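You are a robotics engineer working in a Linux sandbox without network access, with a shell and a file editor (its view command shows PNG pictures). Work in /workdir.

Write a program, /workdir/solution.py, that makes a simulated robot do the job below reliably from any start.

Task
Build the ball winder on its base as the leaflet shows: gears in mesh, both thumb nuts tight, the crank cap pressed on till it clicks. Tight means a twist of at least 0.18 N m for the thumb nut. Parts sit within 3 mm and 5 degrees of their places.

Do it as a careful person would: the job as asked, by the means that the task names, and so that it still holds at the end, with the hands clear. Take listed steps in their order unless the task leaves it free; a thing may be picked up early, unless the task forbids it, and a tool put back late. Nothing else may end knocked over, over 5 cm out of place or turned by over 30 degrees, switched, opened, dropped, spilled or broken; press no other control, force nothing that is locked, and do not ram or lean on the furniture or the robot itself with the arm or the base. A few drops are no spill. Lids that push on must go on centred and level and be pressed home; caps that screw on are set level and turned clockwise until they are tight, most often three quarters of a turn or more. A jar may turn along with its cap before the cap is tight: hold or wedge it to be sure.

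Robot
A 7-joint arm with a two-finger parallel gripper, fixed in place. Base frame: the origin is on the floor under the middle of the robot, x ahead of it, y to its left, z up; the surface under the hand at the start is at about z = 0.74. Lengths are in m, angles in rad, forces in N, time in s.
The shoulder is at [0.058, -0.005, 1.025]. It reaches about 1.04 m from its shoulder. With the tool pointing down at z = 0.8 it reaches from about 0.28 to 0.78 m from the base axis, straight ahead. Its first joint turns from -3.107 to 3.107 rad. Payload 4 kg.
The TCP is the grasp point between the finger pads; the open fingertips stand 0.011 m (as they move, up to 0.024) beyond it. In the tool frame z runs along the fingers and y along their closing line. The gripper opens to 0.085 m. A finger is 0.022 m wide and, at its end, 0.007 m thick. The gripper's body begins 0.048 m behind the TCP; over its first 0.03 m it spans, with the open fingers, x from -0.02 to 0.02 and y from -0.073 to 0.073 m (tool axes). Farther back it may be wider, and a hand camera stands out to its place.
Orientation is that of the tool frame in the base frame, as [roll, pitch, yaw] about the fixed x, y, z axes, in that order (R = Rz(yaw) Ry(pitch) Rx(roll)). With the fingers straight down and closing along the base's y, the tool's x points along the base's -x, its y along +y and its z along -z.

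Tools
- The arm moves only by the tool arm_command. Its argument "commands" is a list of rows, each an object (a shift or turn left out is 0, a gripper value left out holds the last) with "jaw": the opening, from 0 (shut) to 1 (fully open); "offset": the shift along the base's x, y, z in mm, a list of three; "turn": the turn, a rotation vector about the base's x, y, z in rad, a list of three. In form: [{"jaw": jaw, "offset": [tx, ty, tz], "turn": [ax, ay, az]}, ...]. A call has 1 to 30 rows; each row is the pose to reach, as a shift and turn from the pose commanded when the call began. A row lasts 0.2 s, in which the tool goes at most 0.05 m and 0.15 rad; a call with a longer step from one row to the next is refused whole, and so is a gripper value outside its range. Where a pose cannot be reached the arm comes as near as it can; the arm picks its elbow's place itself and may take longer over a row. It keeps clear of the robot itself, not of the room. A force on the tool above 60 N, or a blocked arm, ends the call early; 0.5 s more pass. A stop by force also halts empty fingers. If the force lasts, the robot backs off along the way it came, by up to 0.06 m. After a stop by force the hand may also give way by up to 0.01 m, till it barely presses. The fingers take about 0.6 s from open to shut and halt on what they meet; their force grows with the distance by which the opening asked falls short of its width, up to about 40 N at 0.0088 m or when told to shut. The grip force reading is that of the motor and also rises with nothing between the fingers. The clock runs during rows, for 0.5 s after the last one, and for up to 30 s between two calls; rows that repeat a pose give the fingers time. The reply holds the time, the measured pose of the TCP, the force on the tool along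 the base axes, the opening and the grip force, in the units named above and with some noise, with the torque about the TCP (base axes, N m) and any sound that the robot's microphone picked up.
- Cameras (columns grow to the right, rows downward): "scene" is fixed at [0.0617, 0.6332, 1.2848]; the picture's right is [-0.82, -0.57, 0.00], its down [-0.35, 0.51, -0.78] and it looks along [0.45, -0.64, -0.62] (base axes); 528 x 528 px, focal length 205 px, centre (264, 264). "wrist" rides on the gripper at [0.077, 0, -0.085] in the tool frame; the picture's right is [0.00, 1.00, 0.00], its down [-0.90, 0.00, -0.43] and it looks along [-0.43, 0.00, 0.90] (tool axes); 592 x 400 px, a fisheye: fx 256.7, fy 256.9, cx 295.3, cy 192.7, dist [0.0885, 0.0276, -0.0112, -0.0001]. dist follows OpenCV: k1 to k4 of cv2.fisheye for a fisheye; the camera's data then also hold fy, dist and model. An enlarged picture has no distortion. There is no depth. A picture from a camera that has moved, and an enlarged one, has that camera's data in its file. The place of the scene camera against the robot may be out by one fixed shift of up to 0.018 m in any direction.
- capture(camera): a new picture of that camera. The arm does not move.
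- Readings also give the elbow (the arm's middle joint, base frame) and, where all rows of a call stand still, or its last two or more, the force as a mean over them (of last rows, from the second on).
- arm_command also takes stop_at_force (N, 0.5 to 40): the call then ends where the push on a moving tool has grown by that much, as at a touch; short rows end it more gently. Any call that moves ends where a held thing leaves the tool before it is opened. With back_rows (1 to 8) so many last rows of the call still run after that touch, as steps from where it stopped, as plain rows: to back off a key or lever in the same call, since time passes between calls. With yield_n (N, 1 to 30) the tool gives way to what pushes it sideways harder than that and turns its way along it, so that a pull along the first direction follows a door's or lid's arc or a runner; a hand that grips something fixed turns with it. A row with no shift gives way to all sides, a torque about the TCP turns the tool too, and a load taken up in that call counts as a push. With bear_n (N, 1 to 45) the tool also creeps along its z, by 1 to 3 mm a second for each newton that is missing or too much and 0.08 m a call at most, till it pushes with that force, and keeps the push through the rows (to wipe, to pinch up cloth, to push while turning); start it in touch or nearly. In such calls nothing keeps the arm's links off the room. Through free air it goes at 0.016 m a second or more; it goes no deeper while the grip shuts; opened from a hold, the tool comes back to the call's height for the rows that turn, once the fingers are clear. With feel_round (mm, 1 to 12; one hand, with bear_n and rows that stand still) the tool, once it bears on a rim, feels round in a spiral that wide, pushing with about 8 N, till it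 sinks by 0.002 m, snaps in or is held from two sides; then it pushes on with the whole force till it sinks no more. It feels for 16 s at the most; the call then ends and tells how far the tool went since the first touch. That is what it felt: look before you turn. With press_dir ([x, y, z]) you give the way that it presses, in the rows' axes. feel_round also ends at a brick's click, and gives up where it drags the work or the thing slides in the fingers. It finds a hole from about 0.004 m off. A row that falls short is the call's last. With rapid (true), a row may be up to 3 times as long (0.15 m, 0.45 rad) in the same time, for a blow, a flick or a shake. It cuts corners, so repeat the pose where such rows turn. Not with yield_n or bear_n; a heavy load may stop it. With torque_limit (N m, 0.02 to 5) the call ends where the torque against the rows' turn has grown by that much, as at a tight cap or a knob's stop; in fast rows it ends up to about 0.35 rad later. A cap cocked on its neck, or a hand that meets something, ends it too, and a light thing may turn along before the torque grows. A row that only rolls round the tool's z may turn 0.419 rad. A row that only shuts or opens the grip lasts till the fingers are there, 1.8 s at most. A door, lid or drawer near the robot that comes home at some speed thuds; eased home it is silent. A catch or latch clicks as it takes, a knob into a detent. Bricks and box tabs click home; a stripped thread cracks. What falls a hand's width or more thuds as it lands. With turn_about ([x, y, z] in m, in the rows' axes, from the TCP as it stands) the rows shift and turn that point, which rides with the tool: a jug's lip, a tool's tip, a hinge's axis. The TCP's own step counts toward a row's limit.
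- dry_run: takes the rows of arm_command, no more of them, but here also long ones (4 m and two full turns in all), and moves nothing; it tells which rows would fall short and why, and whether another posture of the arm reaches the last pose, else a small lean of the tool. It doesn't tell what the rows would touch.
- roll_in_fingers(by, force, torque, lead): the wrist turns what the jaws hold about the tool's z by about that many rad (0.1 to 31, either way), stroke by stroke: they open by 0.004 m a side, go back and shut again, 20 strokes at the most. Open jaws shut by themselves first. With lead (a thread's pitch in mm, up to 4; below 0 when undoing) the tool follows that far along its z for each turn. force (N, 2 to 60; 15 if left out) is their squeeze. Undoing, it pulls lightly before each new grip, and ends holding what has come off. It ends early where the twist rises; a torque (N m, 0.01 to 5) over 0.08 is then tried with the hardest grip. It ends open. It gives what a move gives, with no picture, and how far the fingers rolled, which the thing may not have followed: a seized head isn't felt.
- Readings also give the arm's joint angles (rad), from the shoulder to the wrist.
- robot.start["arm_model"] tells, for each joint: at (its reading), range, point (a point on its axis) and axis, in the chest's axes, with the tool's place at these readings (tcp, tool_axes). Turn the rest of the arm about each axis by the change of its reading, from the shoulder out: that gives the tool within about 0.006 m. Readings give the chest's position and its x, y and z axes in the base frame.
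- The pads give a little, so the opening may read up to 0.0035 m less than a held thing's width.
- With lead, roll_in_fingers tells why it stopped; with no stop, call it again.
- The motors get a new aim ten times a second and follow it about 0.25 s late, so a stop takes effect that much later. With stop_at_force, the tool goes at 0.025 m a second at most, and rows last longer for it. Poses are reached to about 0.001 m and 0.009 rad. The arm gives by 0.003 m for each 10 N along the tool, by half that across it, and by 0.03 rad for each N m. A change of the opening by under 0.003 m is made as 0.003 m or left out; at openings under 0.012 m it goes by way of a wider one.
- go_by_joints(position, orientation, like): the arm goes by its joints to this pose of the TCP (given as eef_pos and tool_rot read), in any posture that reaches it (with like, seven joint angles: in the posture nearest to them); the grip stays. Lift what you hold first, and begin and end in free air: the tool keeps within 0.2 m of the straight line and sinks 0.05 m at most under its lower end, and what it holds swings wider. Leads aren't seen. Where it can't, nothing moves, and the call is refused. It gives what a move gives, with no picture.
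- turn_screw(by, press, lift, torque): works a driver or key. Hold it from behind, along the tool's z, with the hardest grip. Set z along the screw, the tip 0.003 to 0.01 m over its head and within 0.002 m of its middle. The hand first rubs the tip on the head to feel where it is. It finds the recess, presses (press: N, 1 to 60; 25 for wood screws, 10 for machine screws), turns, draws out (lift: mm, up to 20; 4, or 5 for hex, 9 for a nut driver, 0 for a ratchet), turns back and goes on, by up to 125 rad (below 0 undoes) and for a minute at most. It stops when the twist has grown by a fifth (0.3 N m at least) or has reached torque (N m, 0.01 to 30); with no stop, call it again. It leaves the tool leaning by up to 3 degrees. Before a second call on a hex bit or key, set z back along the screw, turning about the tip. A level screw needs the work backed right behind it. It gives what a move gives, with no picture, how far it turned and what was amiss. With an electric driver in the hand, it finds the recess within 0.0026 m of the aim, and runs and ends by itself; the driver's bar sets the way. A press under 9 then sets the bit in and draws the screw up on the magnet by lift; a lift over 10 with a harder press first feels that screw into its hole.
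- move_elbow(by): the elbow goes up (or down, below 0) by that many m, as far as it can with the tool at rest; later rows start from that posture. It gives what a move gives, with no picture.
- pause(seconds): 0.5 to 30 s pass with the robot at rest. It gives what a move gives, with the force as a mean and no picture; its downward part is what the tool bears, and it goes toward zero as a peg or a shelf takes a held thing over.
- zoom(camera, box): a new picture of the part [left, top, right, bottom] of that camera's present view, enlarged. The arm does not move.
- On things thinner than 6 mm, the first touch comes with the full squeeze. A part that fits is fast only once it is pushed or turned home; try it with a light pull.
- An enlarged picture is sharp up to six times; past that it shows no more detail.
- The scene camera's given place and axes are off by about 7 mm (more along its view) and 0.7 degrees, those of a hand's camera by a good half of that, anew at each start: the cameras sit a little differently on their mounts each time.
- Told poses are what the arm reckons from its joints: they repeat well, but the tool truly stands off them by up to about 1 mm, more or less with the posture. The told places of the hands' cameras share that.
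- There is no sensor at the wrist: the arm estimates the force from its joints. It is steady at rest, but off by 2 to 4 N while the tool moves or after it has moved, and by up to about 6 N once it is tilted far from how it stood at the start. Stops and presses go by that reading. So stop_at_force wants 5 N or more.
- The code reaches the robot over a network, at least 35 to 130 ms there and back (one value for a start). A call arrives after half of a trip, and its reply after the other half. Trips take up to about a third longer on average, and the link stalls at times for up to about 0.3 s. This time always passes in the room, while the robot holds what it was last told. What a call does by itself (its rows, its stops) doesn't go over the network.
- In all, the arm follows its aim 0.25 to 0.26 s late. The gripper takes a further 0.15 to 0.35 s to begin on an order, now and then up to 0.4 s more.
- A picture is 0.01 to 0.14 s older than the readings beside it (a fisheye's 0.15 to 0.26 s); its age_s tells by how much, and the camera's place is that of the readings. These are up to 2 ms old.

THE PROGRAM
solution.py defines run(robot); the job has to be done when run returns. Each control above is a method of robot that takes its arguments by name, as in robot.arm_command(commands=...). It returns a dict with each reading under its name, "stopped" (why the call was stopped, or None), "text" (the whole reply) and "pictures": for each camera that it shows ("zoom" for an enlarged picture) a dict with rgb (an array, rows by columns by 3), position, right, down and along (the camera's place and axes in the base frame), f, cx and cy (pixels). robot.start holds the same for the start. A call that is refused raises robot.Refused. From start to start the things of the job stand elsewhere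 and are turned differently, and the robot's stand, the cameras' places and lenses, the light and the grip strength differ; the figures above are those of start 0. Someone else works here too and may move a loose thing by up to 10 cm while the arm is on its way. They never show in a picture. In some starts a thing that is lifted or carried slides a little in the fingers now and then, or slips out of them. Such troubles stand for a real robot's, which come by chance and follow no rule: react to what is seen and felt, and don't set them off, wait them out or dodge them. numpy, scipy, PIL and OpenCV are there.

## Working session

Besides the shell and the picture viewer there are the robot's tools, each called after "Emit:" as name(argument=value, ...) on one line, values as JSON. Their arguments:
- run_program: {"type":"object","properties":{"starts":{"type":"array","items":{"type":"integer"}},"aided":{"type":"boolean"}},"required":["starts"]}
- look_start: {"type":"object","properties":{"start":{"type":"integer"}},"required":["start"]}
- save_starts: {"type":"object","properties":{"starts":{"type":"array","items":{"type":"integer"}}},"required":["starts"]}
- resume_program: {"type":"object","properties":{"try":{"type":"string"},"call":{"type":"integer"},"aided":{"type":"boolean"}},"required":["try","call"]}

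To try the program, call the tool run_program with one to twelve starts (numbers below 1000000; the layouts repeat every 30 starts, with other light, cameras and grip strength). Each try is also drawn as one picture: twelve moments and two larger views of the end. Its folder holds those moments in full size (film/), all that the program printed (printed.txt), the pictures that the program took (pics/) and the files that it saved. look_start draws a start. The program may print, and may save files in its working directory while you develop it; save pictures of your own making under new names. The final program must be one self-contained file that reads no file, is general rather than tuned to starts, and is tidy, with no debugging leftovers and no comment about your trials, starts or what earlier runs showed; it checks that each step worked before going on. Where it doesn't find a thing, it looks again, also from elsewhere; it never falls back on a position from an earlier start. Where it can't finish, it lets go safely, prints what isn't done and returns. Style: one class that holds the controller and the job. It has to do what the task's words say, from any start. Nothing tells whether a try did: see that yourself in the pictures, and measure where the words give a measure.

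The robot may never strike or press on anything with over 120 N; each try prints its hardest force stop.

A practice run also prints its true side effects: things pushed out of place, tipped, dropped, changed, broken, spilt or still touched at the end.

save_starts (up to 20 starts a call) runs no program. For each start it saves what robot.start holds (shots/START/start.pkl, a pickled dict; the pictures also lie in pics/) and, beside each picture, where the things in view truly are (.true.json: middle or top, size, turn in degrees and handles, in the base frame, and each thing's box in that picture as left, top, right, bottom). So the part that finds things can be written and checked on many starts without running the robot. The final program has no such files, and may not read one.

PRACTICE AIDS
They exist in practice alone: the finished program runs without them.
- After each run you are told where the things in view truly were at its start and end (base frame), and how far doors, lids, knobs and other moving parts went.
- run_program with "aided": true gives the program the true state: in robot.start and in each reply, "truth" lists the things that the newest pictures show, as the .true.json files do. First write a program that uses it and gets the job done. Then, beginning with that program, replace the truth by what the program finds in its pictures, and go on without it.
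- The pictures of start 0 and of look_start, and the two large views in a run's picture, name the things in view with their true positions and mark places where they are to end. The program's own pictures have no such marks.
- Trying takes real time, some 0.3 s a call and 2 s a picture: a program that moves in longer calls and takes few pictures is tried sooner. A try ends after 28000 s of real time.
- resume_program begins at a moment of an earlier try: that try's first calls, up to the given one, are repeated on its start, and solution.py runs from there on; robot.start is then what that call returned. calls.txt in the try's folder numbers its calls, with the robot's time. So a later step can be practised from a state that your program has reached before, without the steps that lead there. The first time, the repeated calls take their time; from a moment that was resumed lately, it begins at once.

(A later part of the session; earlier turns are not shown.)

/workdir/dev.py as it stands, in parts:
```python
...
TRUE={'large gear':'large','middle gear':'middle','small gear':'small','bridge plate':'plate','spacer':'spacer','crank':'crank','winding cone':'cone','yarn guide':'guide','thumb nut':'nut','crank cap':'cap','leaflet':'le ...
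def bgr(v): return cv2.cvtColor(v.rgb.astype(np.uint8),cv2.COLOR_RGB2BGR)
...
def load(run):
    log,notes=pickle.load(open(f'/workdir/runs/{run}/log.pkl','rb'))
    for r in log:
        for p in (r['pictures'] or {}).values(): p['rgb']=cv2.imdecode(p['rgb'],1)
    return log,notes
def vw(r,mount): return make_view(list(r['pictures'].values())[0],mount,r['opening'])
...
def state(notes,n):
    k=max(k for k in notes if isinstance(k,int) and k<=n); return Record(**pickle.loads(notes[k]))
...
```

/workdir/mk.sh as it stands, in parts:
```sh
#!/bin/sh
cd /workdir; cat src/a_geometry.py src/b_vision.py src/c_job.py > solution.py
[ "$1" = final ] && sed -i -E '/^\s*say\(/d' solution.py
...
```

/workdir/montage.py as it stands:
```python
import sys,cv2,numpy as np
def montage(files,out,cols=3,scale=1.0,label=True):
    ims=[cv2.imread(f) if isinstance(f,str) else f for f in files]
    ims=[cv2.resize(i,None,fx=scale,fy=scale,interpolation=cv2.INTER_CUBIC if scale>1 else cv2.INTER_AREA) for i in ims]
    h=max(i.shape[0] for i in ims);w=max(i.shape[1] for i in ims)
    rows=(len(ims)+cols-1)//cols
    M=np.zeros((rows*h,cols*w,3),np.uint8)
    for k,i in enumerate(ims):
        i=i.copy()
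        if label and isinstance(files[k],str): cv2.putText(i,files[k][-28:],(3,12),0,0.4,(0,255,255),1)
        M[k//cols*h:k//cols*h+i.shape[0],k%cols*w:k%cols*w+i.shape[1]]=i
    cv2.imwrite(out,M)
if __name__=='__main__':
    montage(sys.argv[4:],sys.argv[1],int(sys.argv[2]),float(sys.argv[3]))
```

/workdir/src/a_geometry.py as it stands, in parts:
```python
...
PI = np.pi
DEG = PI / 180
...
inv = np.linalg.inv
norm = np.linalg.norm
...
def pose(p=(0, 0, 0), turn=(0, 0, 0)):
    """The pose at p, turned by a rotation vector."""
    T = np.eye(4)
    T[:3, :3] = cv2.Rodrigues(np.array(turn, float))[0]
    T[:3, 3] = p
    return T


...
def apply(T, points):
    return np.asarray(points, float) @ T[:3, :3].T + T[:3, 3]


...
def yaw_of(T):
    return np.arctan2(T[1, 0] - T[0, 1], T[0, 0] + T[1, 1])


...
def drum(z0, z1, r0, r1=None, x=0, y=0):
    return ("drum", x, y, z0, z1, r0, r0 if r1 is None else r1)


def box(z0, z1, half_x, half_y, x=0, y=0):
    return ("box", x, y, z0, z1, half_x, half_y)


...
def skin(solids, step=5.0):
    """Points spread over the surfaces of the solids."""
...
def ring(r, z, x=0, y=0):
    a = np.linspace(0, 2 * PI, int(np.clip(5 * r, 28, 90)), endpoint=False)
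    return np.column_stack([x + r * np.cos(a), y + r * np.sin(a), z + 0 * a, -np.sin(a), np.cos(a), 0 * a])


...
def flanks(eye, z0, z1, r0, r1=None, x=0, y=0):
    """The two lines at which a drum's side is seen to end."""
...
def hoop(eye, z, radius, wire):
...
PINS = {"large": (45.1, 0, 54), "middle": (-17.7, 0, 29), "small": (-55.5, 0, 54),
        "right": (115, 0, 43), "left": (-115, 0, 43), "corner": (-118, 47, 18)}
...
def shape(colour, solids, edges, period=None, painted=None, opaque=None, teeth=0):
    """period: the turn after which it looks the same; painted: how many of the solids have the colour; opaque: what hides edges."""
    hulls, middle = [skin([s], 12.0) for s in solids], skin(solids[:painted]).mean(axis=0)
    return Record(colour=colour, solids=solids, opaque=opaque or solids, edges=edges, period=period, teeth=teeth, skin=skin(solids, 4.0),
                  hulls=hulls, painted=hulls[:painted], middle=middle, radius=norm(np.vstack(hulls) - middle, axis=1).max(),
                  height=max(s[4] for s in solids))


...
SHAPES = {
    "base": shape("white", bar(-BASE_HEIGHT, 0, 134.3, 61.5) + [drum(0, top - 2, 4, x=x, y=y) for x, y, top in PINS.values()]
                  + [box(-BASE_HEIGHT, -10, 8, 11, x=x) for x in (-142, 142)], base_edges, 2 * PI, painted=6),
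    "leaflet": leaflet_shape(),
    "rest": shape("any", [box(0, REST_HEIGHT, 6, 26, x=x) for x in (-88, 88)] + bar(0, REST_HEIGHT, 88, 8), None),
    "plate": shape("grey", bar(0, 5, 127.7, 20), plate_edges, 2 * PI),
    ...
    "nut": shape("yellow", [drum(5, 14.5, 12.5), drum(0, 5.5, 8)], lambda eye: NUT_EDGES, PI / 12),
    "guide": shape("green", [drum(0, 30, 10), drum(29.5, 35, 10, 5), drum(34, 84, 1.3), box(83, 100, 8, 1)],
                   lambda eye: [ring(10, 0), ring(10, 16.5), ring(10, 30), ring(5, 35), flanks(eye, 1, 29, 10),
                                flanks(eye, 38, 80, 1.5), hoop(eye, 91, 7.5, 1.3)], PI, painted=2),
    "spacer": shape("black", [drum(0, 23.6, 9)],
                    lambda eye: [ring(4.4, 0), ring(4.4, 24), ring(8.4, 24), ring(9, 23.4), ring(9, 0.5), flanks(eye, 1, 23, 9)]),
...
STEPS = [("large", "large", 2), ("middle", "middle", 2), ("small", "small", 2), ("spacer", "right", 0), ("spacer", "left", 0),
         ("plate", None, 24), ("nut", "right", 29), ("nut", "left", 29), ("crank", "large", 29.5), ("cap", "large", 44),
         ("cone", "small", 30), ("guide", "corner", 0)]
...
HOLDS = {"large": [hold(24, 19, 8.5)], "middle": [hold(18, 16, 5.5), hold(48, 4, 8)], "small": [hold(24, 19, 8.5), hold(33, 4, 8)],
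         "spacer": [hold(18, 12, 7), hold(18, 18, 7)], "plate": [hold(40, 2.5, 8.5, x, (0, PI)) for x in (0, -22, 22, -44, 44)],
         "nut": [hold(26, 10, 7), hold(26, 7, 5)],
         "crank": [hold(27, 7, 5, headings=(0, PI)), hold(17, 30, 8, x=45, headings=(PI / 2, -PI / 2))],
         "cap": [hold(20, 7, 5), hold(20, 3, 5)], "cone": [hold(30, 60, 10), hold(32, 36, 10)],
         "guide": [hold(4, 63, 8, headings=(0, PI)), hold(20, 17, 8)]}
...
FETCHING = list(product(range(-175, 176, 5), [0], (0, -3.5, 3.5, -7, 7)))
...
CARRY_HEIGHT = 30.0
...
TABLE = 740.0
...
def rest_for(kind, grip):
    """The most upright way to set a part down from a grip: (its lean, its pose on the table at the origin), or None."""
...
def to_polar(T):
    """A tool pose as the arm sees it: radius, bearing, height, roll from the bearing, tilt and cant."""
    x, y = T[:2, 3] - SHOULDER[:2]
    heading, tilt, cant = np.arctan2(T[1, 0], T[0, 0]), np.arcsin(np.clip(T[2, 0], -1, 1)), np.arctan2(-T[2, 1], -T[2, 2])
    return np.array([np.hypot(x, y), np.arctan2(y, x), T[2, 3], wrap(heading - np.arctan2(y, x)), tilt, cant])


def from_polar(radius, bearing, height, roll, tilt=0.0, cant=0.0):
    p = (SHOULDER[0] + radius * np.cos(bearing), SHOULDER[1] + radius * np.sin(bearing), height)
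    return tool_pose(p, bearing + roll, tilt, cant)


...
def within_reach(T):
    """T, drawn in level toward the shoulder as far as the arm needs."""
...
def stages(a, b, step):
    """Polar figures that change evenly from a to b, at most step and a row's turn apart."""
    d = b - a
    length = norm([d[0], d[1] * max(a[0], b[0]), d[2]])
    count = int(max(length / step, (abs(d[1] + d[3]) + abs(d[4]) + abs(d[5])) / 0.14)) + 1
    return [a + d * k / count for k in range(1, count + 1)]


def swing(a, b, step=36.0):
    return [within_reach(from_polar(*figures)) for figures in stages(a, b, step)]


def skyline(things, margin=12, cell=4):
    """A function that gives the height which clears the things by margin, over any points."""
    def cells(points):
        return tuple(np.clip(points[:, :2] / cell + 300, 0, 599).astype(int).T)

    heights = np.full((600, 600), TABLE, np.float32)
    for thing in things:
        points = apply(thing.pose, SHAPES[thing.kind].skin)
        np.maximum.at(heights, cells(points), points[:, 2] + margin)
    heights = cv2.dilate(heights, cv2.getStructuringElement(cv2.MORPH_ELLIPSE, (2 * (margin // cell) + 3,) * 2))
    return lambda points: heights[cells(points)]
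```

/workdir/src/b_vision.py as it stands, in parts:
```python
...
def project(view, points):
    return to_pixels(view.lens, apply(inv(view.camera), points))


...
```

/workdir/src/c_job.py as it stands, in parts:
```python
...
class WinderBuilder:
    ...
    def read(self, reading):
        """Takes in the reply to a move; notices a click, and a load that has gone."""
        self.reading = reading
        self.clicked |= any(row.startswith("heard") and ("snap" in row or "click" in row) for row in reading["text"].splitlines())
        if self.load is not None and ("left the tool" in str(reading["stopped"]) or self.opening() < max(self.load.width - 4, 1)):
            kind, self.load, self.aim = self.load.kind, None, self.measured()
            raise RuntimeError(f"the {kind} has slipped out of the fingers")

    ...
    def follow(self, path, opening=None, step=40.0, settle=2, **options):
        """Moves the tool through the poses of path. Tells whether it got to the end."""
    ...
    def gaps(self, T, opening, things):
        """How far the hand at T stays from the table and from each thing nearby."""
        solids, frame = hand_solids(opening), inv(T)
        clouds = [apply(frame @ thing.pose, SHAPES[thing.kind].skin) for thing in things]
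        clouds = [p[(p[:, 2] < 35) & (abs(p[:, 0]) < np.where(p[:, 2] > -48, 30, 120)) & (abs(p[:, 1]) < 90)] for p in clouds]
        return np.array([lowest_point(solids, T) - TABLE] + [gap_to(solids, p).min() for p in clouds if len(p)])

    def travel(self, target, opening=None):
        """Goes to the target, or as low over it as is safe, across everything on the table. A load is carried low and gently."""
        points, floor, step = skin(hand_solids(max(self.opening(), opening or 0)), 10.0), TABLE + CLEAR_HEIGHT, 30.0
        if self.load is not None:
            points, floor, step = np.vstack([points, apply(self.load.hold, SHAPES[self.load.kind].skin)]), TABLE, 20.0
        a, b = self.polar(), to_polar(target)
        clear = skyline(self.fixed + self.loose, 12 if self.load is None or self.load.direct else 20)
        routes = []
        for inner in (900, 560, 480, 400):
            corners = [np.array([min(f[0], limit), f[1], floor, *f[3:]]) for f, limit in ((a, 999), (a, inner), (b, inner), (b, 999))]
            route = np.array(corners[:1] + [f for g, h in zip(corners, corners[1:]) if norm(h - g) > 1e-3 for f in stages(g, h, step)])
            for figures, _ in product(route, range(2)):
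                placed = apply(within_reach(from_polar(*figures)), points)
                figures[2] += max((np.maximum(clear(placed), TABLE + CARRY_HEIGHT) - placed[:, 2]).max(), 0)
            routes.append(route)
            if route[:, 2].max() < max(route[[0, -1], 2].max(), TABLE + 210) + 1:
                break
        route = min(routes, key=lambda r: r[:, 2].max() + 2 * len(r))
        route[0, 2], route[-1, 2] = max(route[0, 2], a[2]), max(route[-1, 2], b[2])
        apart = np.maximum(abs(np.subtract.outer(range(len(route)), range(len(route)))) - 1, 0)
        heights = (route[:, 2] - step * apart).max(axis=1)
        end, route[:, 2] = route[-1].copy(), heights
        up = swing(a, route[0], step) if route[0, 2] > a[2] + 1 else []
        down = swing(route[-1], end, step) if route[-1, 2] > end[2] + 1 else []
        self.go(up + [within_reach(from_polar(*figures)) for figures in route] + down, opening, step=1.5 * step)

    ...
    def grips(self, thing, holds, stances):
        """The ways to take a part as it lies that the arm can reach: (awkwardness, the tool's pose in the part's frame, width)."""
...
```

View /tmp/m.png

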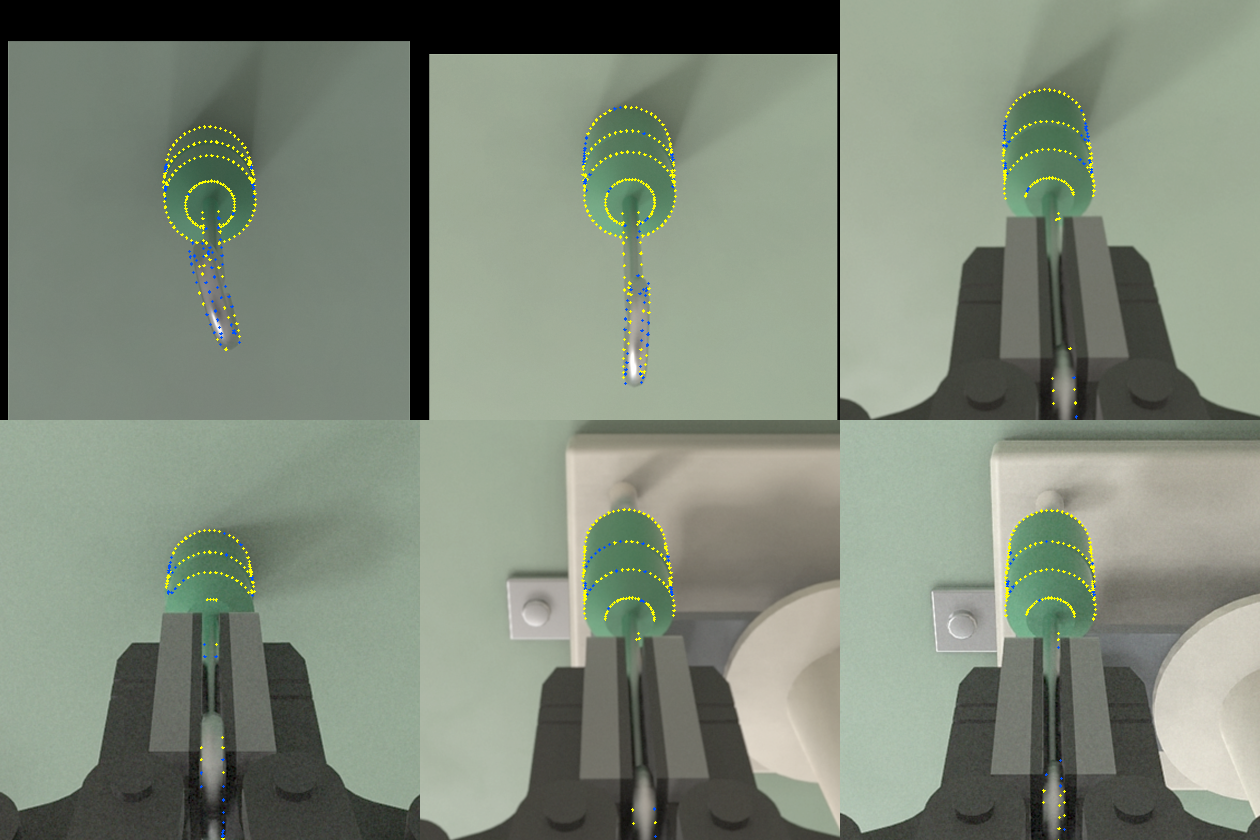

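```bash
cd /workdir && python - <<'E'
s=open('src/a_geometry.py').read()
a=s.index('    "guide": shape("green"'); b=s.index('    "spacer": shape("black"')
s=s[:a]+'''    "guide": shape("green", [drum(0, 18.4, 10), drum(18, 31.2, 9.4), drum(31, 35.2, 9.4, 5), drum(35, 84, 1.3), box(83, 100, 8, 1)],
                   lambda eye: [ring(10, 0), ring(10, 18.8), ring(9.4, 31.6), ring(5, 35.6), flanks(eye, 1, 17, 10), flanks(eye, 20, 30, 9.4),
                                flanks(eye, 38, 80, 1.55), hoop(eye, 91.5, 7.3, 1.37)], PI, painted=3),
'''+s[b:]
open('src/a_geometry.py','w').write(s)
E
python /tmp/ld.py guide 029 030 | sed 's/np.float64//g' | cut -c1-200 | head -40
```

```text
029_start21 466 guide held 0.73 468 [['load', 0.73, 0.78, [-0.0, -0.0, 0.0], 0.0]] err [-1.5 -0.2  0.7]
029_start21 466 guide held 0.73 470 [['load', 0.73, 0.78, [-0.0, -0.0, -0.0], 0.0]] err [-1.1 -0.1  0.5]
029_start22 419 guide held 0.73 422 [['load', 0.73, 0.79, [-0.1, 0.1, -0.0], 0.0]] err [-1.2  0.9  0.6]
029_start22 419 guide held 0.73 424 [['load', 0.73, 0.8, [-0.0, -0.0, -0.0], 0.0]] err [-1.4  1.2  0.4]
029_start23 560 guide held 0.70 562 [['load', 0.7, 0.73, [-0.0, -0.0, 0.0], -0.0]] err [-0.2 -0.7  0.9]
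029_start23 560 guide held 0.70 564 [['load', 0.7, 0.73, [-0.0, 0.0, 0.0], -0.0]] err [-0.3 -0.7  0.4]
029_start24 411 guide held 0.68 413 [['load', 0.68, 0.77, [-0.1, -0.0, -0.0], 0.0]] err [-1.9 -1.5  0.2]
029_start24 411 guide held 0.68 415 [['load', 0.68, 0.77, [0.0, -0.0, -0.0], 0.0]] err [-1.  -1.4  0.8]
029_start25 470 guide held 0.69 472 [['load', 0.69, 0.76, [-0.0, -0.0, -0.0], -0.0]] err [ 0.1 -0.6  1. ]
029_start25 470 guide held 0.69 474 [['load', 0.69, 0.78, [-0.0, -0.0, 0.0], -0.0]] err [-0.6  0.1  0.1]
029_start27 438 guide held 0.80 440 [['load', 0.8, 0.86, [-0.0, -0.0, 0.0], -0.0]] err [-0.5  1.   1.1]
029_start27 438 guide held 0.80 442 [['load', 0.8, 0.85, [-0.0, 0.0, 0.0], -0.0]] err [-0.6  0.5  0.3]
029_start27 438 guide held 0.80 444 [['load', 0.8, 0.84, [0.0, -0.0, -0.0], -0.0]] err [-0.9  0.4  0.6]
030_start28 485 guide held 0.78 488 [['load', 0.78, 0.82, [0.0, -0.0, -0.0], -0.0]] err [-0.4  0.2  1.3]
030_start28 485 guide held 0.78 490 [['load', 0.78, 0.82, [0.0, 0.0, 0.0], 0.0]] err [-1.2  0.6  1.3]
030_start29 420 guide held 0.68 422 [['load', 0.68, 0.78, [-0.0, -0.1, 0.0], -0.0]] err [0.1 0.1 0. ]
030_start29 420 guide held 0.68 424 [['load', 0.68, 0.75, [-0.0, -0.0, 0.0], 0.0]] err [-0.4  0.7  0.9]
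030_start31 546 guide held 0.79 548 [['load', 0.79, 0.82, [-0.0, -0.0, -0.0], 0.0]] err [-1.2  0.1  1.1]
030_start31 546 guide held 0.79 550 [['load', 0.79, 0.83, [-0.0, 0.0, -0.0], 0.0]] err [-0.8  0.3  0.3]
030_start33 411 guide held 0.74 413 [['load', 0.74, 0.78, [0.0, -0.0, -0.0], 0.0]] err [-0.6  0.7  0.4]
030_start33 411 guide held 0.74 415 [['load', 0.74, 0.75, [-0.0, 0.0, 0.0], 0.0]] err [-0.1  1.2  0.4]
030_start34 476 guide held 0.74 478 [['load', 0.74, 0.77, [-0.0, -0.0, 0.0], -0.0]] err [-0.9  0.1  1. ]
030_start34 476 guide held 0.74 480 [['load', 0.74, 0.78, [-0.0, 0.0, 0.0], -0.0]] err [-0.8  0.7  1.1]
030_start36 489 guide held 0.78 491 [['load', 0.78, 0.84, [-0.0, -0.1, -0.0], 0.0]] err [ 0.  -0.1  0.6]
030_start36 489 guide held 0.78 493 [['load', 0.78, 0.83, [0.0, 0.0, -0.0], 0.0]] err [-0.2 -0.1  0.7]
030_start38 439 guide held 0.63 441 [['load', 0.63, 0.72, [-0.1, 0.0, -0.0], 0.0]] err [-0.2  0.7  0.8]
030_start38 439 guide held 0.63 443 [['load', 0.63, 0.79, [0.0, -0.0, -0.0], 0.0]] err [ 0.  -0.2  0.5]
```

```bash
cd /workdir && cat t_any.py | head -40; python brief.py 030_start32 | cut -c1-160
```

```text
from dev import *
import re,sys
def cases(run):
    log,n=load(run); txt=open(f'/workdir/runs/{run}/say.txt').read()
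    for m in re.finditer(r'\[(\d+)\] measure (\w+) \[(.*?)\]',txt):
        c=int(m.group(1)); kind=m.group(2); point=np.array(m.group(3).split(),float)
        zs=[r for r in log[:c] if r['name']=='zoom'][-3:]
        s=state(n,c-1); s2=state(n,c)
        th=min([t for t in s.loose+s2.loose if t.kind in alike(kind)]+[Record(kind=kind,pose=pose())],key=lambda t:norm(apply(t.pose,SHAPES[t.kind].middle)[:2]-point[:2]))
        known=s2.fixed+[t for t in s2.loose if not(t.kind in alike(kind) and norm(apply(t.pose,SHAPES[t.kind].middle)[:2]-point[:2])<12)]
        tr=[t for r in zs for t in (r.get('truth') or []) if TRUE.get(t['name']) in alike(kind)]
        tr=min(tr,key=lambda t:norm(np.array(t['centre'][:2])*1000-point[:2])) if tr else None
        yield c,kind,point,[vw(r,n['mount']) for r in zs],known,tr
if __name__=='__main__':
    ims=[]
    for a in sys.argv[1:]:
        run,*cs=a.split(':')
        for c,kind,point,views,known,tr in cases(run):
            if cs and str(c) not in cs: continue
            t0=time.time(); sc,T,k=max(((*fit_anyhow(views,k,point,known),k) for k in alike(kind)),key=lambda f:f[0])
            print(run,c,k,round(sc,2),apply(T,(0,0,SHAPES[k].height/2)),round(lean_of(T)/DEG),'TRUE',tr and (tr['name'],tr['centre'],tr['tilt'],tr['yaw'],tr['foot_top_z']),round(time.time()-t0,1))
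            for v in views[:3]:
                im=np.clip(bgr(v)*1.5,0,255).astype(np.uint8)
                w=clues(v,sort_colours(v),k,known)
                cv2.drawContours(im,cv2.findContours((w>0).astype(np.uint8),cv2.RETR_LIST,cv2.CHAIN_APPROX_NONE)[0],-1,(255,0,255),1)
                cv2.drawContours(im,cv2.findContours(stencil(v,SHAPES[k].hulls,T).astype(np.uint8),cv2.RETR_LIST,cv2.CHAIN_APPROX_NONE)[0],-1,(0,255,255),1)
                cv2.putText(im,f'{run[-7:]} {c}',(4,24),0,0.8,(0,255,255),2)
                ims.append(im)
    montage(ims,'/tmp/m.png',6 if len(ims)>6 else 3,0.42 if len(ims)>6 else 0.7)
##### 030_start32
-- nut left 29
[230] TROUBLE the nut has slipped out of the fingers
[243] measured nut 0.71 [ 543.59 -739.5 750.84] 87 42 TRUE nut [547, -733, 753] 90
[243] TROUBLE there is no room to grip the nut
[255] measured nut 0.7 [ 543.22 -739.21 751.93] 88 17 TRUE nut [547, -733, 753] 90
[255] TROUBLE there is no room to grip the nut
[267] measured nut 0.71 [ 543.38 -739.44 751.89] 88 -19 TRUE nut [547, -733, 753] 90
[267] TROUBLE there is no room to grip the nut
[279] measured nut 0.72 [ 542.97 -739.27 752.48] 89 3 TRUE nut [547, -733, 753] 90
[279] TROUBLE there is no room to grip the nut
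[291] measured nut 0.69 [ 543.28 -739.29 752.36] 86 51 TRUE nut [547, -733, 753] 90
[291] TROUBLE there is no room to grip the nut
[303] measured nut 0.71 [ 543.1 -739.72 752.46] 88 19 TRUE nut [547, -733, 753] 90
[303] TROUBLE there is no room to grip the nut
last step nut left 29
```

```bash
cd /workdir && cat > /tmp/g7.py <<'E'
from t_any import *
exec(open('/workdir/src/c_job.py').read())
say=lambda *a: None
log,n=load('030_start32'); s=state(n,243); w=WinderBuilder.__new__(WinderBuilder); vars(w).update(vars(s))
th=[t for t in w.loose if t.kind=='nut'][0]
print(th.pose, to_polar(th.pose)[:2]/[1,DEG])
for t in w.fixed:
    if t.kind in('leaflet','base'): print(t.kind,t.pose[:3,3],yaw_of(t.pose)/DEG, 'nut in it',apply(inv(t.pose),th.pose[:3,3]), t.pose[:3,:3].T@th.pose[:3,2])
print([ (t['name'],t['centre'],t['size'],t['yaw']) for r in log[235:243] for t in (r.get('truth') or []) if t['name'] not in TRUE or 'leaf' in t['name']][:4])
opts=list(w.grips(th,HOLDS['nut'],FETCHING)); print(len(opts))
others=[t for t in w.fixed+w.loose if t is not th]
for cost,grip,width in sorted(opts,key=lambda o:o[0])[:12]:
    T=th.pose@grip; print(round(cost),(to_polar(T)/[1,DEG,1,DEG,DEG,DEG]).round(),w.gaps(T,width+6,others).round(1),rest_for('nut',grip) is not None)
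zs=[r for r in log[:243] if r['name'] in('zoom','capture')][-4:]
ims=[]
for r in zs:
    v=vw(r,n['mount']); im=bgr(v); L=[t for t in w.fixed if t.kind=='leaflet'][0]
    for p in project(v,apply(L.pose,SHAPES['leaflet'].skin)): cv2.circle(im,(int(p[0]),int(p[1])),1,(255,0,255),-1)
    ims.append(im)
montage(ims,'/tmp/m.png',2,0.8)
E
python /tmp/g7.py
```

```text
[[   0.46   -0.82    0.33  543.59]
 [  -0.12    0.31    0.94 -739.5 ]
 [  -0.88   -0.48    0.05  750.84]
 [   0.      0.      0.      1.  ]] [883.59 -56.82]
base [ 483.87 -414.44  756.01] -135.03097424391734 nut in it [187.48 272.19  -5.16] [-0.9  -0.43  0.05]
leaflet [ 643.15 -518.86  740.01] -135.03097424391734 nut in it [226.37  85.74  10.84] [-0.9  -0.43  0.05]
[('leaflet', [0.712, -0.586, 0.873], [0.42, 0.193, 0.265], -135.0), ('leaflet', [0.712, -0.586, 0.873], [0.42, 0.193, 0.265], -135.0), ('leaflet', [0.712, -0.586, 0.873], [0.42, 0.193, 0.265], -135.0), ('plate rest', [0.745, -0.25, 0.746], [0.19, 0.06, 0.012], -107.0)]
48
139 [871. -56. 771. -64.  36.  17.] [  1.1 -19. ] True
142 [869. -56. 771. -64.  36.  17.] [  0.8 -19.9] True
151 [870. -56. 771. -64.  36.  17.] [  1.2 -19.8] True
151 [870. -56. 771. -66.  41.  18.] [  1.  -20.6] True
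153 [870. -56. 773. -64.  36.  17.] [  2.9 -19.8] True
154 [867. -56. 771. -64.  36.  17.] [  0.9 -18.5] True
155 [868. -56. 770. -66.  41.  18.] [  0.3 -20. ] True
164 [869. -56. 771. -66.  41.  18.] [  1.1 -19.9] True
165 [868. -56. 773. -64.  36.  17.] [  3.  -18.5] True
165 [869. -56. 772. -66.  41.  18.] [  2.6 -20. ] True
166 [870. -56. 770. -68.  46.  20.] [  0.9 -21.8] True
167 [866. -56. 770. -66.  41.  18.] [  0.5 -19. ] True
```

View /tmp/m.png

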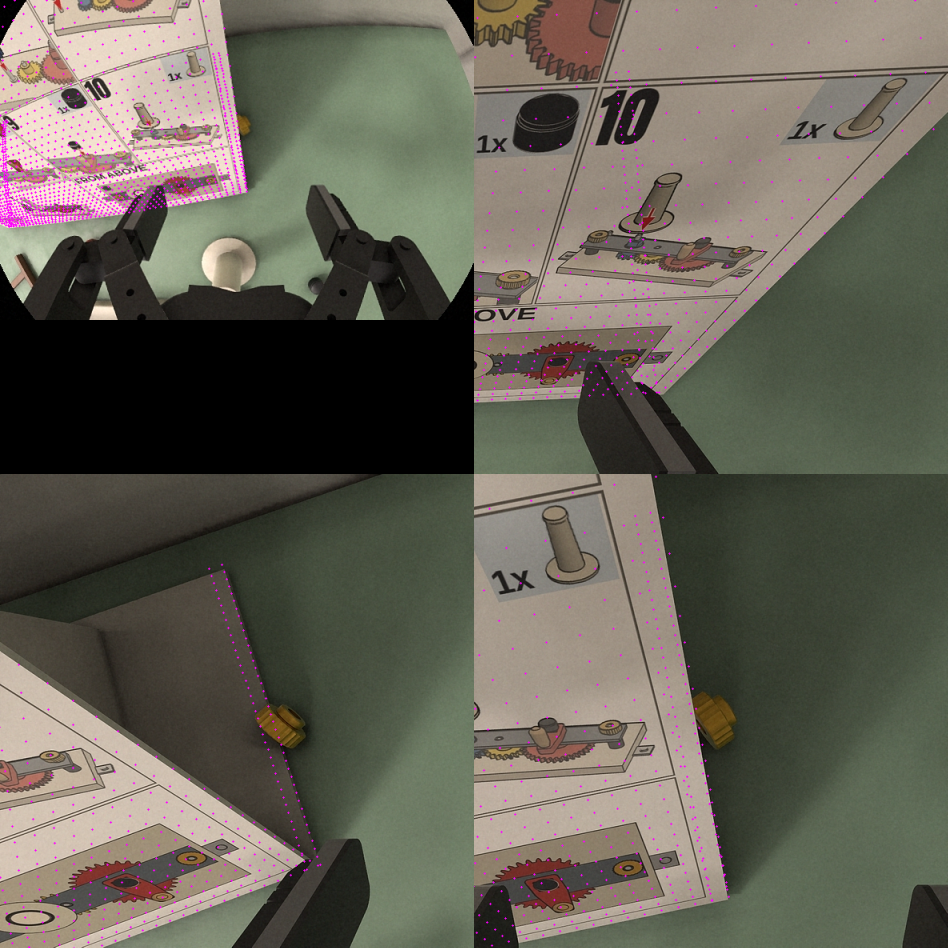

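```bash
cd /workdir && cat > /tmp/h1.py <<'E'
from dev import *
import re,sys
rows=[]
for d in sorted(sum([glob.glob(f'/workdir/runs/{a}*') for a in sys.argv[1:]],[])):
    run=d.split('/')[-1]
    try: log,n=load(run)
    except Exception as e: continue
    txt=open(d+'/say.txt').read()
    for m in re.finditer(r'\[(\d+)\] held ',txt):
        c=int(m.group(1)); s=state(n,c)
        if s.load is None: continue
        r=log[c]
        if r['name']!='arm_command': continue
        z0=log[c-2]['eef_pos'][2]*1000; foot0=(vw(log[c-1],n['mount']).tool@s.load.hold)[2,3]-740
        hs=[]; k=c; base=0; t0=log[c-2]['time']
        while log[k]['name']=='arm_command':
            hs+=[base+q['offset'][2] for q in log[k]['kw']['commands']]; base=hs[-1]; k+=1
            if log[k-1]['stopped']: break
        rows.append((s.load.kind,len(hs),np.mean(hs)+foot0,np.max(hs)+foot0))
        if log[k-1]['stopped']: print(run,c,s.load.kind,'rows',len(hs),'max',round(np.max(hs)),'at z',round(log[k-1]['eef_pos'][2]*1000-z0),'t',round(log[k-1]['time']-t0,1),log[k-1]['stopped'][:60])
for kind in HOLDS:
    a=np.array([r[1:] for r in rows if r[0]==kind]); print(kind,len(a),a.mean(axis=0).round(),'max',np.percentile(a[:,2],[10,50,90]).round())
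E
python /tmp/h1.py 026 027 028 029 030
```

```text
Traceback (most recent call last):
  File "/tmp/h1.py", line 16, in <module>
    while log[k]['name']=='arm_command':
          ~~~^^^
IndexError: list index out of range
```

```bash
cd /workdir && sed -i "s/while log\[k\]\['name'\]=='arm_command':/while k<len(log) and log[k]['name']=='arm_command':/" /tmp/h1.py && python /tmp/h1.py 027 028 029 030; ls runs | tr '\n' ' ' | cut -c1-3000
```

```text
028_start17 250 large rows 20 max 30 at z 0 t 7.3 stopped in row 11: the force on the tool changed by as much 
029_start23 530 guide rows 27 max 30 at z 20 t 9.7 stopped in row 2: the force on the tool passed its limit at 
030_start28 354 cap rows 15 max 106 at z 96 t 2.2 stopped in row 7: the held thing left the tool; the commande
030_start31 60 large rows 30 max 37 at z 0 t 8.1 stopped in row 20: the force on the tool changed by as much 
030_start32 229 nut rows 19 max 120 at z 120 t 3.0 stopped in row 10: the held thing left the tool; the command
large 18 [24. 60. 88.] max [ 71.  86. 107.]
middle 23 [29. 56. 97.] max [ 80.  80. 155.]
small 23 [ 28.  58. 106.] max [ 86.  86. 155.]
spacer 37 [25. 54. 92.] max [ 75.  75. 133.]
plate 17 [ 24.  71. 103.] max [ 86.  86. 173.]
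nut 38 [28. 55. 95.] max [ 75.  80. 132.]
crank 30 [ 34.  62. 109.] max [ 86.  94. 161.]
cap 25 [ 31.  63. 119.] max [ 86. 106. 160.]
cone 25 [ 31.  61. 101.] max [ 87.  97. 116.]
guide 22 [35. 39. 77.] max [ 57.  62. 111.]
002_start0 004_start0 005_start0 006_start0 007_start0 007_start30 008_start0 009_start0 009_start12 009_start2 010_start1 010_start12 010_start13 010_start19 010_start2 010_start26 010_start3 010_start6 010_start8 010_start9 011_start0 012_start0 013_start0 014_start0 015_start0 016_start0 017_start0 018_start0 019_start0 020_start0 021_start0 022_start0 023_start1 023_start2 023_start3 023_start4 023_start5 023_start6 023_start7 023_start8 024_start2 024_start3 024_start5 024_start7 025_start2 025_start3 025_start4 025_start7 026_start0 027_start10 027_start11 027_start14 027_start15 028_start16 028_start17 028_start18 028_start20 029_start21 029_start22 029_start23 029_start24 029_start25 029_start27 030_start28 030_start29 030_start31 030_start32 030_start33 030_start34 030_start36 030_start38 
```

```bash
cd /workdir && python - <<'E'
s=open('src/c_job.py').read()
a=s.index('        routes = []\n        for inner in'); b=s.index("        up = swing(a, route[0], step)")
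new='''
        def course(corners):
            """The stages by way of the corners, each as low as is safe, with slopes that the arm can follow."""
            route = np.array(corners[:1] + [f for g, h in zip(corners, corners[1:]) if norm(h - g) > 1e-3 for f in stages(g, h, step)])
            route[:, 2] = floor
            for figures, _ in product(route, range(2)):
                placed = apply(within_reach(from_polar(*figures)), points)
                figures[2] += max((np.maximum(clear(placed), TABLE + CARRY_HEIGHT) - placed[:, 2]).max(), 0)
            route[0, 2], route[-1, 2] = max(route[0, 2], a[2]), max(route[-1, 2], b[2])
            apart = np.maximum(abs(np.subtract.outer(range(len(route)), range(len(route)))) - 1, 0)
            end, route[:, 2] = route[-1].copy(), (route[:, 2] - step * apart).max(axis=1)
            return route, end

        route, end = min(map(course, ways(a, b, self.load is not None)), key=lambda c: c[0][:, 2].mean() + c[0][:, 2].max() + len(c[0]))
'''
s=s[:a]+new+s[b:]
s=s.replace('''"""Goes to the target, or as low over it as is safe, across everything on the table. A load is carried low and gently."""''','''"""Goes to the target, or as low over it as is safe, past everything on the table. A load is carried low and gently."""''')
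open('src/c_job.py','w').write(s)
s=open('src/a_geometry.py').read()
s=s.replace('''def skyline(''','''def ways(a, b, sideways):
    """The corners of ways between two poses in polar figures: straight, nearer to the robot, and with sideways also bowed out."""
    a, b = a * (1, 1, 0, 1, 1, 1), b * (1, 1, 0, 1, 1, 1)
    yield [a, b]
    for inner in (560, 480, 400):
        if max(a[0], b[0]) > inner:
            yield [a] + [np.array([min(f[0], inner), *f[1:]]) for f in (a, b)] + [b]
    radius = (a[0] + b[0]) / 2
    across = np.array([(b - a)[1] * radius, (a - b)[0]])
    for by, t in product((-140, -90, -50, 50, 90, 140), (0.1, 0.35)) if sideways and norm(across) > 60 else ():
        bow = np.array([*(across * by / norm(across) / (1, radius)), 0, 0, 0, 0])
        corners = [a + (b - a) * share + bow for share in (t, 1 - t)]
        if all(340 < f[0] < 740 for f in corners):
            yield [a] + corners + [b]


def skyline(''')
open('src/a_geometry.py','w').write(s)
E
cat > /tmp/h2.py <<'E'
from dev import *
import re,sys
exec(open('/workdir/src/c_job.py').read())
say=lambda *a: None
import matplotlib; matplotlib.use('Agg'); import matplotlib.pyplot as plt
rows=[]; plots=[]
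for d in sorted(sum([glob.glob(f'/workdir/runs/{a}*') for a in sys.argv[1:]],[])):
    run=d.split('/')[-1]; log,n=load(run); txt=open(d+'/say.txt').read()
    for m in re.finditer(r'\[(\d+)\] goal \[(.*?)\]',txt):
        c=int(m.group(1)); s=state(n,c); w=WinderBuilder.__new__(WinderBuilder); vars(w).update(vars(s))
        g=np.array(m.group(2).split(),float)*[1,DEG,1,DEG,DEG,DEG]; step=[x for x in STEPS if (x[0],x[1]) not in s.mounted][0]
        if c>=len(log) or log[c]['name']!='arm_command': continue
        g[2]+=PINS[step[1] or 'large'][2]-step[2]+16
        out=[]; w.go=lambda path,*a,**k: out.extend(path)
        t0=time.time(); w.travel(from_polar(*g)); t=time.time()-t0
        new=np.array([(T@s.load.hold)[:3,3] for T in out]); p0=(s.aim@s.load.hold)[:3,3]
        old=np.array([p0+q['offset'] for q in log[c]['kw']['commands']])
        rows.append((len(old),old[:,2].mean()-740,old[:14,2].max()-740,len(new),new[:,2].mean()-740,new[:14,2].max()-740,t))
        plots.append((rows[-1][1]-rows[-1][4],run,c,s,old,new))
a=np.array(rows); print(a.mean(axis=0),(a[:,2]>80).mean(),(a[:,5]>80).mean(),a[:,6].max())
ims=[]
for _,run,c,s,old,new in sorted(plots,key=lambda p:-p[0])[:24:3]:
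    im=np.full((400,400,3),255,np.uint8); o=s.base[:2,3]
    P=lambda p:(int(200-(p[1]-o[1])*0.5),int(130-(p[0]-o[0])*0.5))
    for t in s.fixed+s.loose:
        for p in sorted(apply(t.pose,SHAPES[t.kind].skin[::2]).tolist(),key=lambda p:p[2]): cv2.circle(im,P(p),1,[int(max(0,220-2*(p[2]-740)))]*3,-1)
    for path,col in ((old,(255,0,0)),(new,(0,0,255))):
        for p in path: cv2.circle(im,P(p),max(1,int((p[2]-740)/20)),col,1)
    cv2.putText(im,f'{run} {s.load.kind}',(4,20),0,0.5,(0,0,0),1); ims.append(im)
montage(ims,'/tmp/m.png',4,0.8)
E
sed -i '/matplotlib/d' /tmp/h2.py; python /tmp/h2.py 029 030
```

```text
[19.96 55.96 72.25 21.94 41.56 47.64  0.26] 0.4 0.09411764705882353 0.4872584342956543
```

View /tmp/m.png

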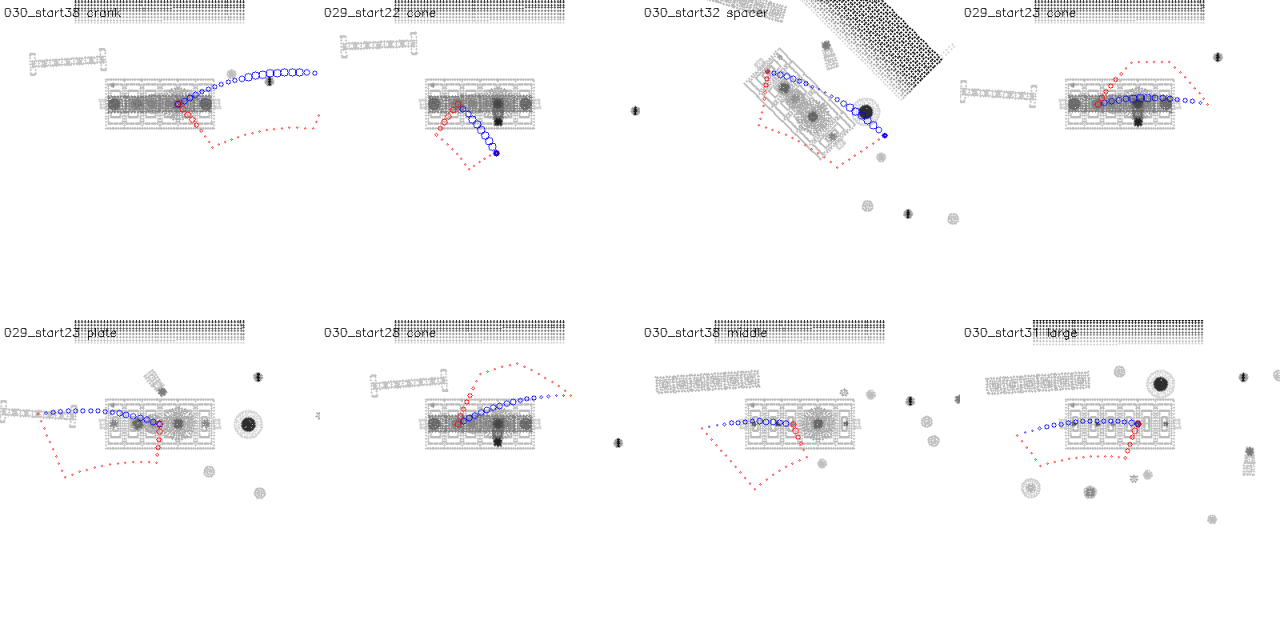

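```bash
cd /workdir && grep -n -B14 -A26 'nut does not seem' runs/030_start31/say.txt | cut -c1-210 | sed -E 's/ +/ /g'; grep -c stroke runs/030_start33/say.txt; grep -A14 'nut right' runs/030_start33/say.txt | cut -c1-200| sed -E 's/ +/ /g'; grep -h -B1 tight runs/0{29,30}*/say.txt | grep stroke | awk '{print $3}' | tr '\n' ' '
```

```text
202-[300] load 0.97 0.94 [-0.02 0.02 0. ] -0.0
203-[300] sight 0.92 [ 0.1 -0.55 0. ]
204-[300] align [ 0.09 -0.57 -11.81] [2.08 2.5 1.93]
205-[302] load 0.97 0.94 [ 0. -0.01 -0. ] 0.1
206-[302] sight 0.87 [-0.29 -0.38 -0. ]
207-[302] align [-0.49 0.56 -0.5 ] [2.12 2.69 1.1 ]
208-[304] lower 0.4 [0.4, -1.4, 0.1] 
209-[306] stroke 1.9 [-1.8, -1.3, 2.1] [-0.09, -0.08, 0.03] None
210-[311] stroke 5.5 [-1.4, -1.8, 0.0] [-0.23, 0.1, 0.14] None
211-[316] stroke 9.1 [-1.5, -2.2, 0.7] [-0.17, 0.13, 0.07] None
212-[321] stroke 10.2 [0.3, -0.9, -0.3] [-0.24, 0.16, -0.06] stopped in row 4: the torque grew by the amount asked; the commanded pose is now the measured one
213-[326] tight 0.26 [-0.15, -0.02, 0.15] stopped in row 3: the torque grew by the amount asked; the commanded pose is now the measured one
214-[329] sight 0.88 [-0.04 -0.59 0. ]
215-[329] confirm nut 0.95 [0.01 0.34 6.13] -5.5
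216:[329] TROUBLE the nut does not seem to sit in its place
217-[333] recovered [('nut', [635.0, 265.0], 0.99), ('cap', [398.0, -79.0], 0.74), ('cone', [733.0, 48.0], 0.97), ('guide', [752.0, -163.0], 0.91), ('crank', [523.0, -172.0], 0.77)]
218-[341] measure nut [634.51 265.09 793.51]
219-[341] fit 0.96 0.83 [634.33 265.02 798.08] 1 -100
220-[341] fit 0.96 0.83 [634.34 265.02 798.08] 1 -105
221-[341] fit 0.97 0.46 [634.31 265. 803.52] 179 110
222-[341] fit 0.97 0.49 [634.31 264.98 803.53] 179 84
223-[341] fit 0.85 0.37 [636.7 262.67 800.82] 97 135
224-[341] fit 0.85 0.35 [633.65 268.21 801.08] 97 -79
225-[341] fit 0.84 0.37 [632.5 267.24 799.84] 85 -49
226-[341] fit 0.84 0.35 [634.88 262.36 800.1 ] 85 105
227-[341] fit 0.82 0.3 [633.64 267.14 800.46] 78 -62
228-[341] fit 0.8 0.25 [635.87 265.42 802.42] 107 -158
229-[341] fit 0.96 0.82 [634.34 265.02 798.09] 0 -111
230-[341] fit 0.96 0.82 [634.34 265.02 798.08] 1 -109
231-[341] fit 0.96 0.82 [634.34 265.02 798.08] 1 -107
232-[341] fit 0.96 0.83 [634.33 265.03 798.08] 1 -101
233-[341] fit 0.96 0.83 [634.33 265.02 798.08] 0 -100
234-[341] fit 0.96 0.83 [634.33 265.02 798.08] 1 -104
235-[341] fit 0.96 0.82 [634.34 265.02 798.08] 1 -108
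236-[341] fit 0.96 0.83 [634.33 265.02 798.08] 1 -103
237-[341] fit 0.96 0.83 [634.33 265.02 798.08] 1 -104
238-[341] fit 0.96 0.82 [634.34 265.02 798.08] 0 -107
239-[341] fit 0.96 0.82 [634.34 265.02 798.09] 1 -112
240-[341] fit 0.96 0.82 [634.35 265.02 798.08] 1 -117
241-[341] measured nut 0.9 [634.34 265.08 790.83] 1 -24
242-[341] take nut [632.72 24.77 821.36 -4.26 0. -0. ] 38.0 True 24
24
[155] == nut right 29
[158] examine nut [0.94] [ 582.69 -127.77 740. ] 5.9 moved [-0.59 -0.37]
[158] take nut [538.08 -13.74 770.53 4.64 -0. -0. ] 38.0 True 26
[162] width 25.5 38.2
[163] held 0.94 [ 0.42 0. 29.88] planned [-0. -0. 30.53] turn [-0.08 0.04 0.04]
[163] goal [574.72 -1.58 814.84 1.57 -0.04 0.08]
[165] load 0.94 0.95 [-0.01 0.01 -0. ] -0.0
[165] sight 0.78 [-0.25 -0.26 0. ]
[165] align [ -0.58 -0.14 -12.14] [1.71 3.55 2.18]
[167] load 0.94 0.94 [-0.01 -0. 0. ] 0.0
[167] sight 0.74 [-0.27 -0.4 0. ]
[167] align [-0.06 -0.19 0.17] [ 0.09 -2.8 1.13]
[168] lower -0.1 [-1.4, 0.4, 2.5] 
[170] stroke 1.8 [1.5, 0.4, 4.1] [0.01, -0.11, 0.15] None
[175] stroke 5.4 [2.7, 1.0, 0.0] [-0.3, -0.19, 0.09] None
36.9 36.7 43.1 38.2 39.8 41.3 37.9 39.1 41.4 42.1 40.5 38.2 34.1 38.4 40.5 38.3 37.1 10.2 26.1 38.2 38.1 38.0 36.7 37.2 32.5 36.0 36.6 35.0 
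```

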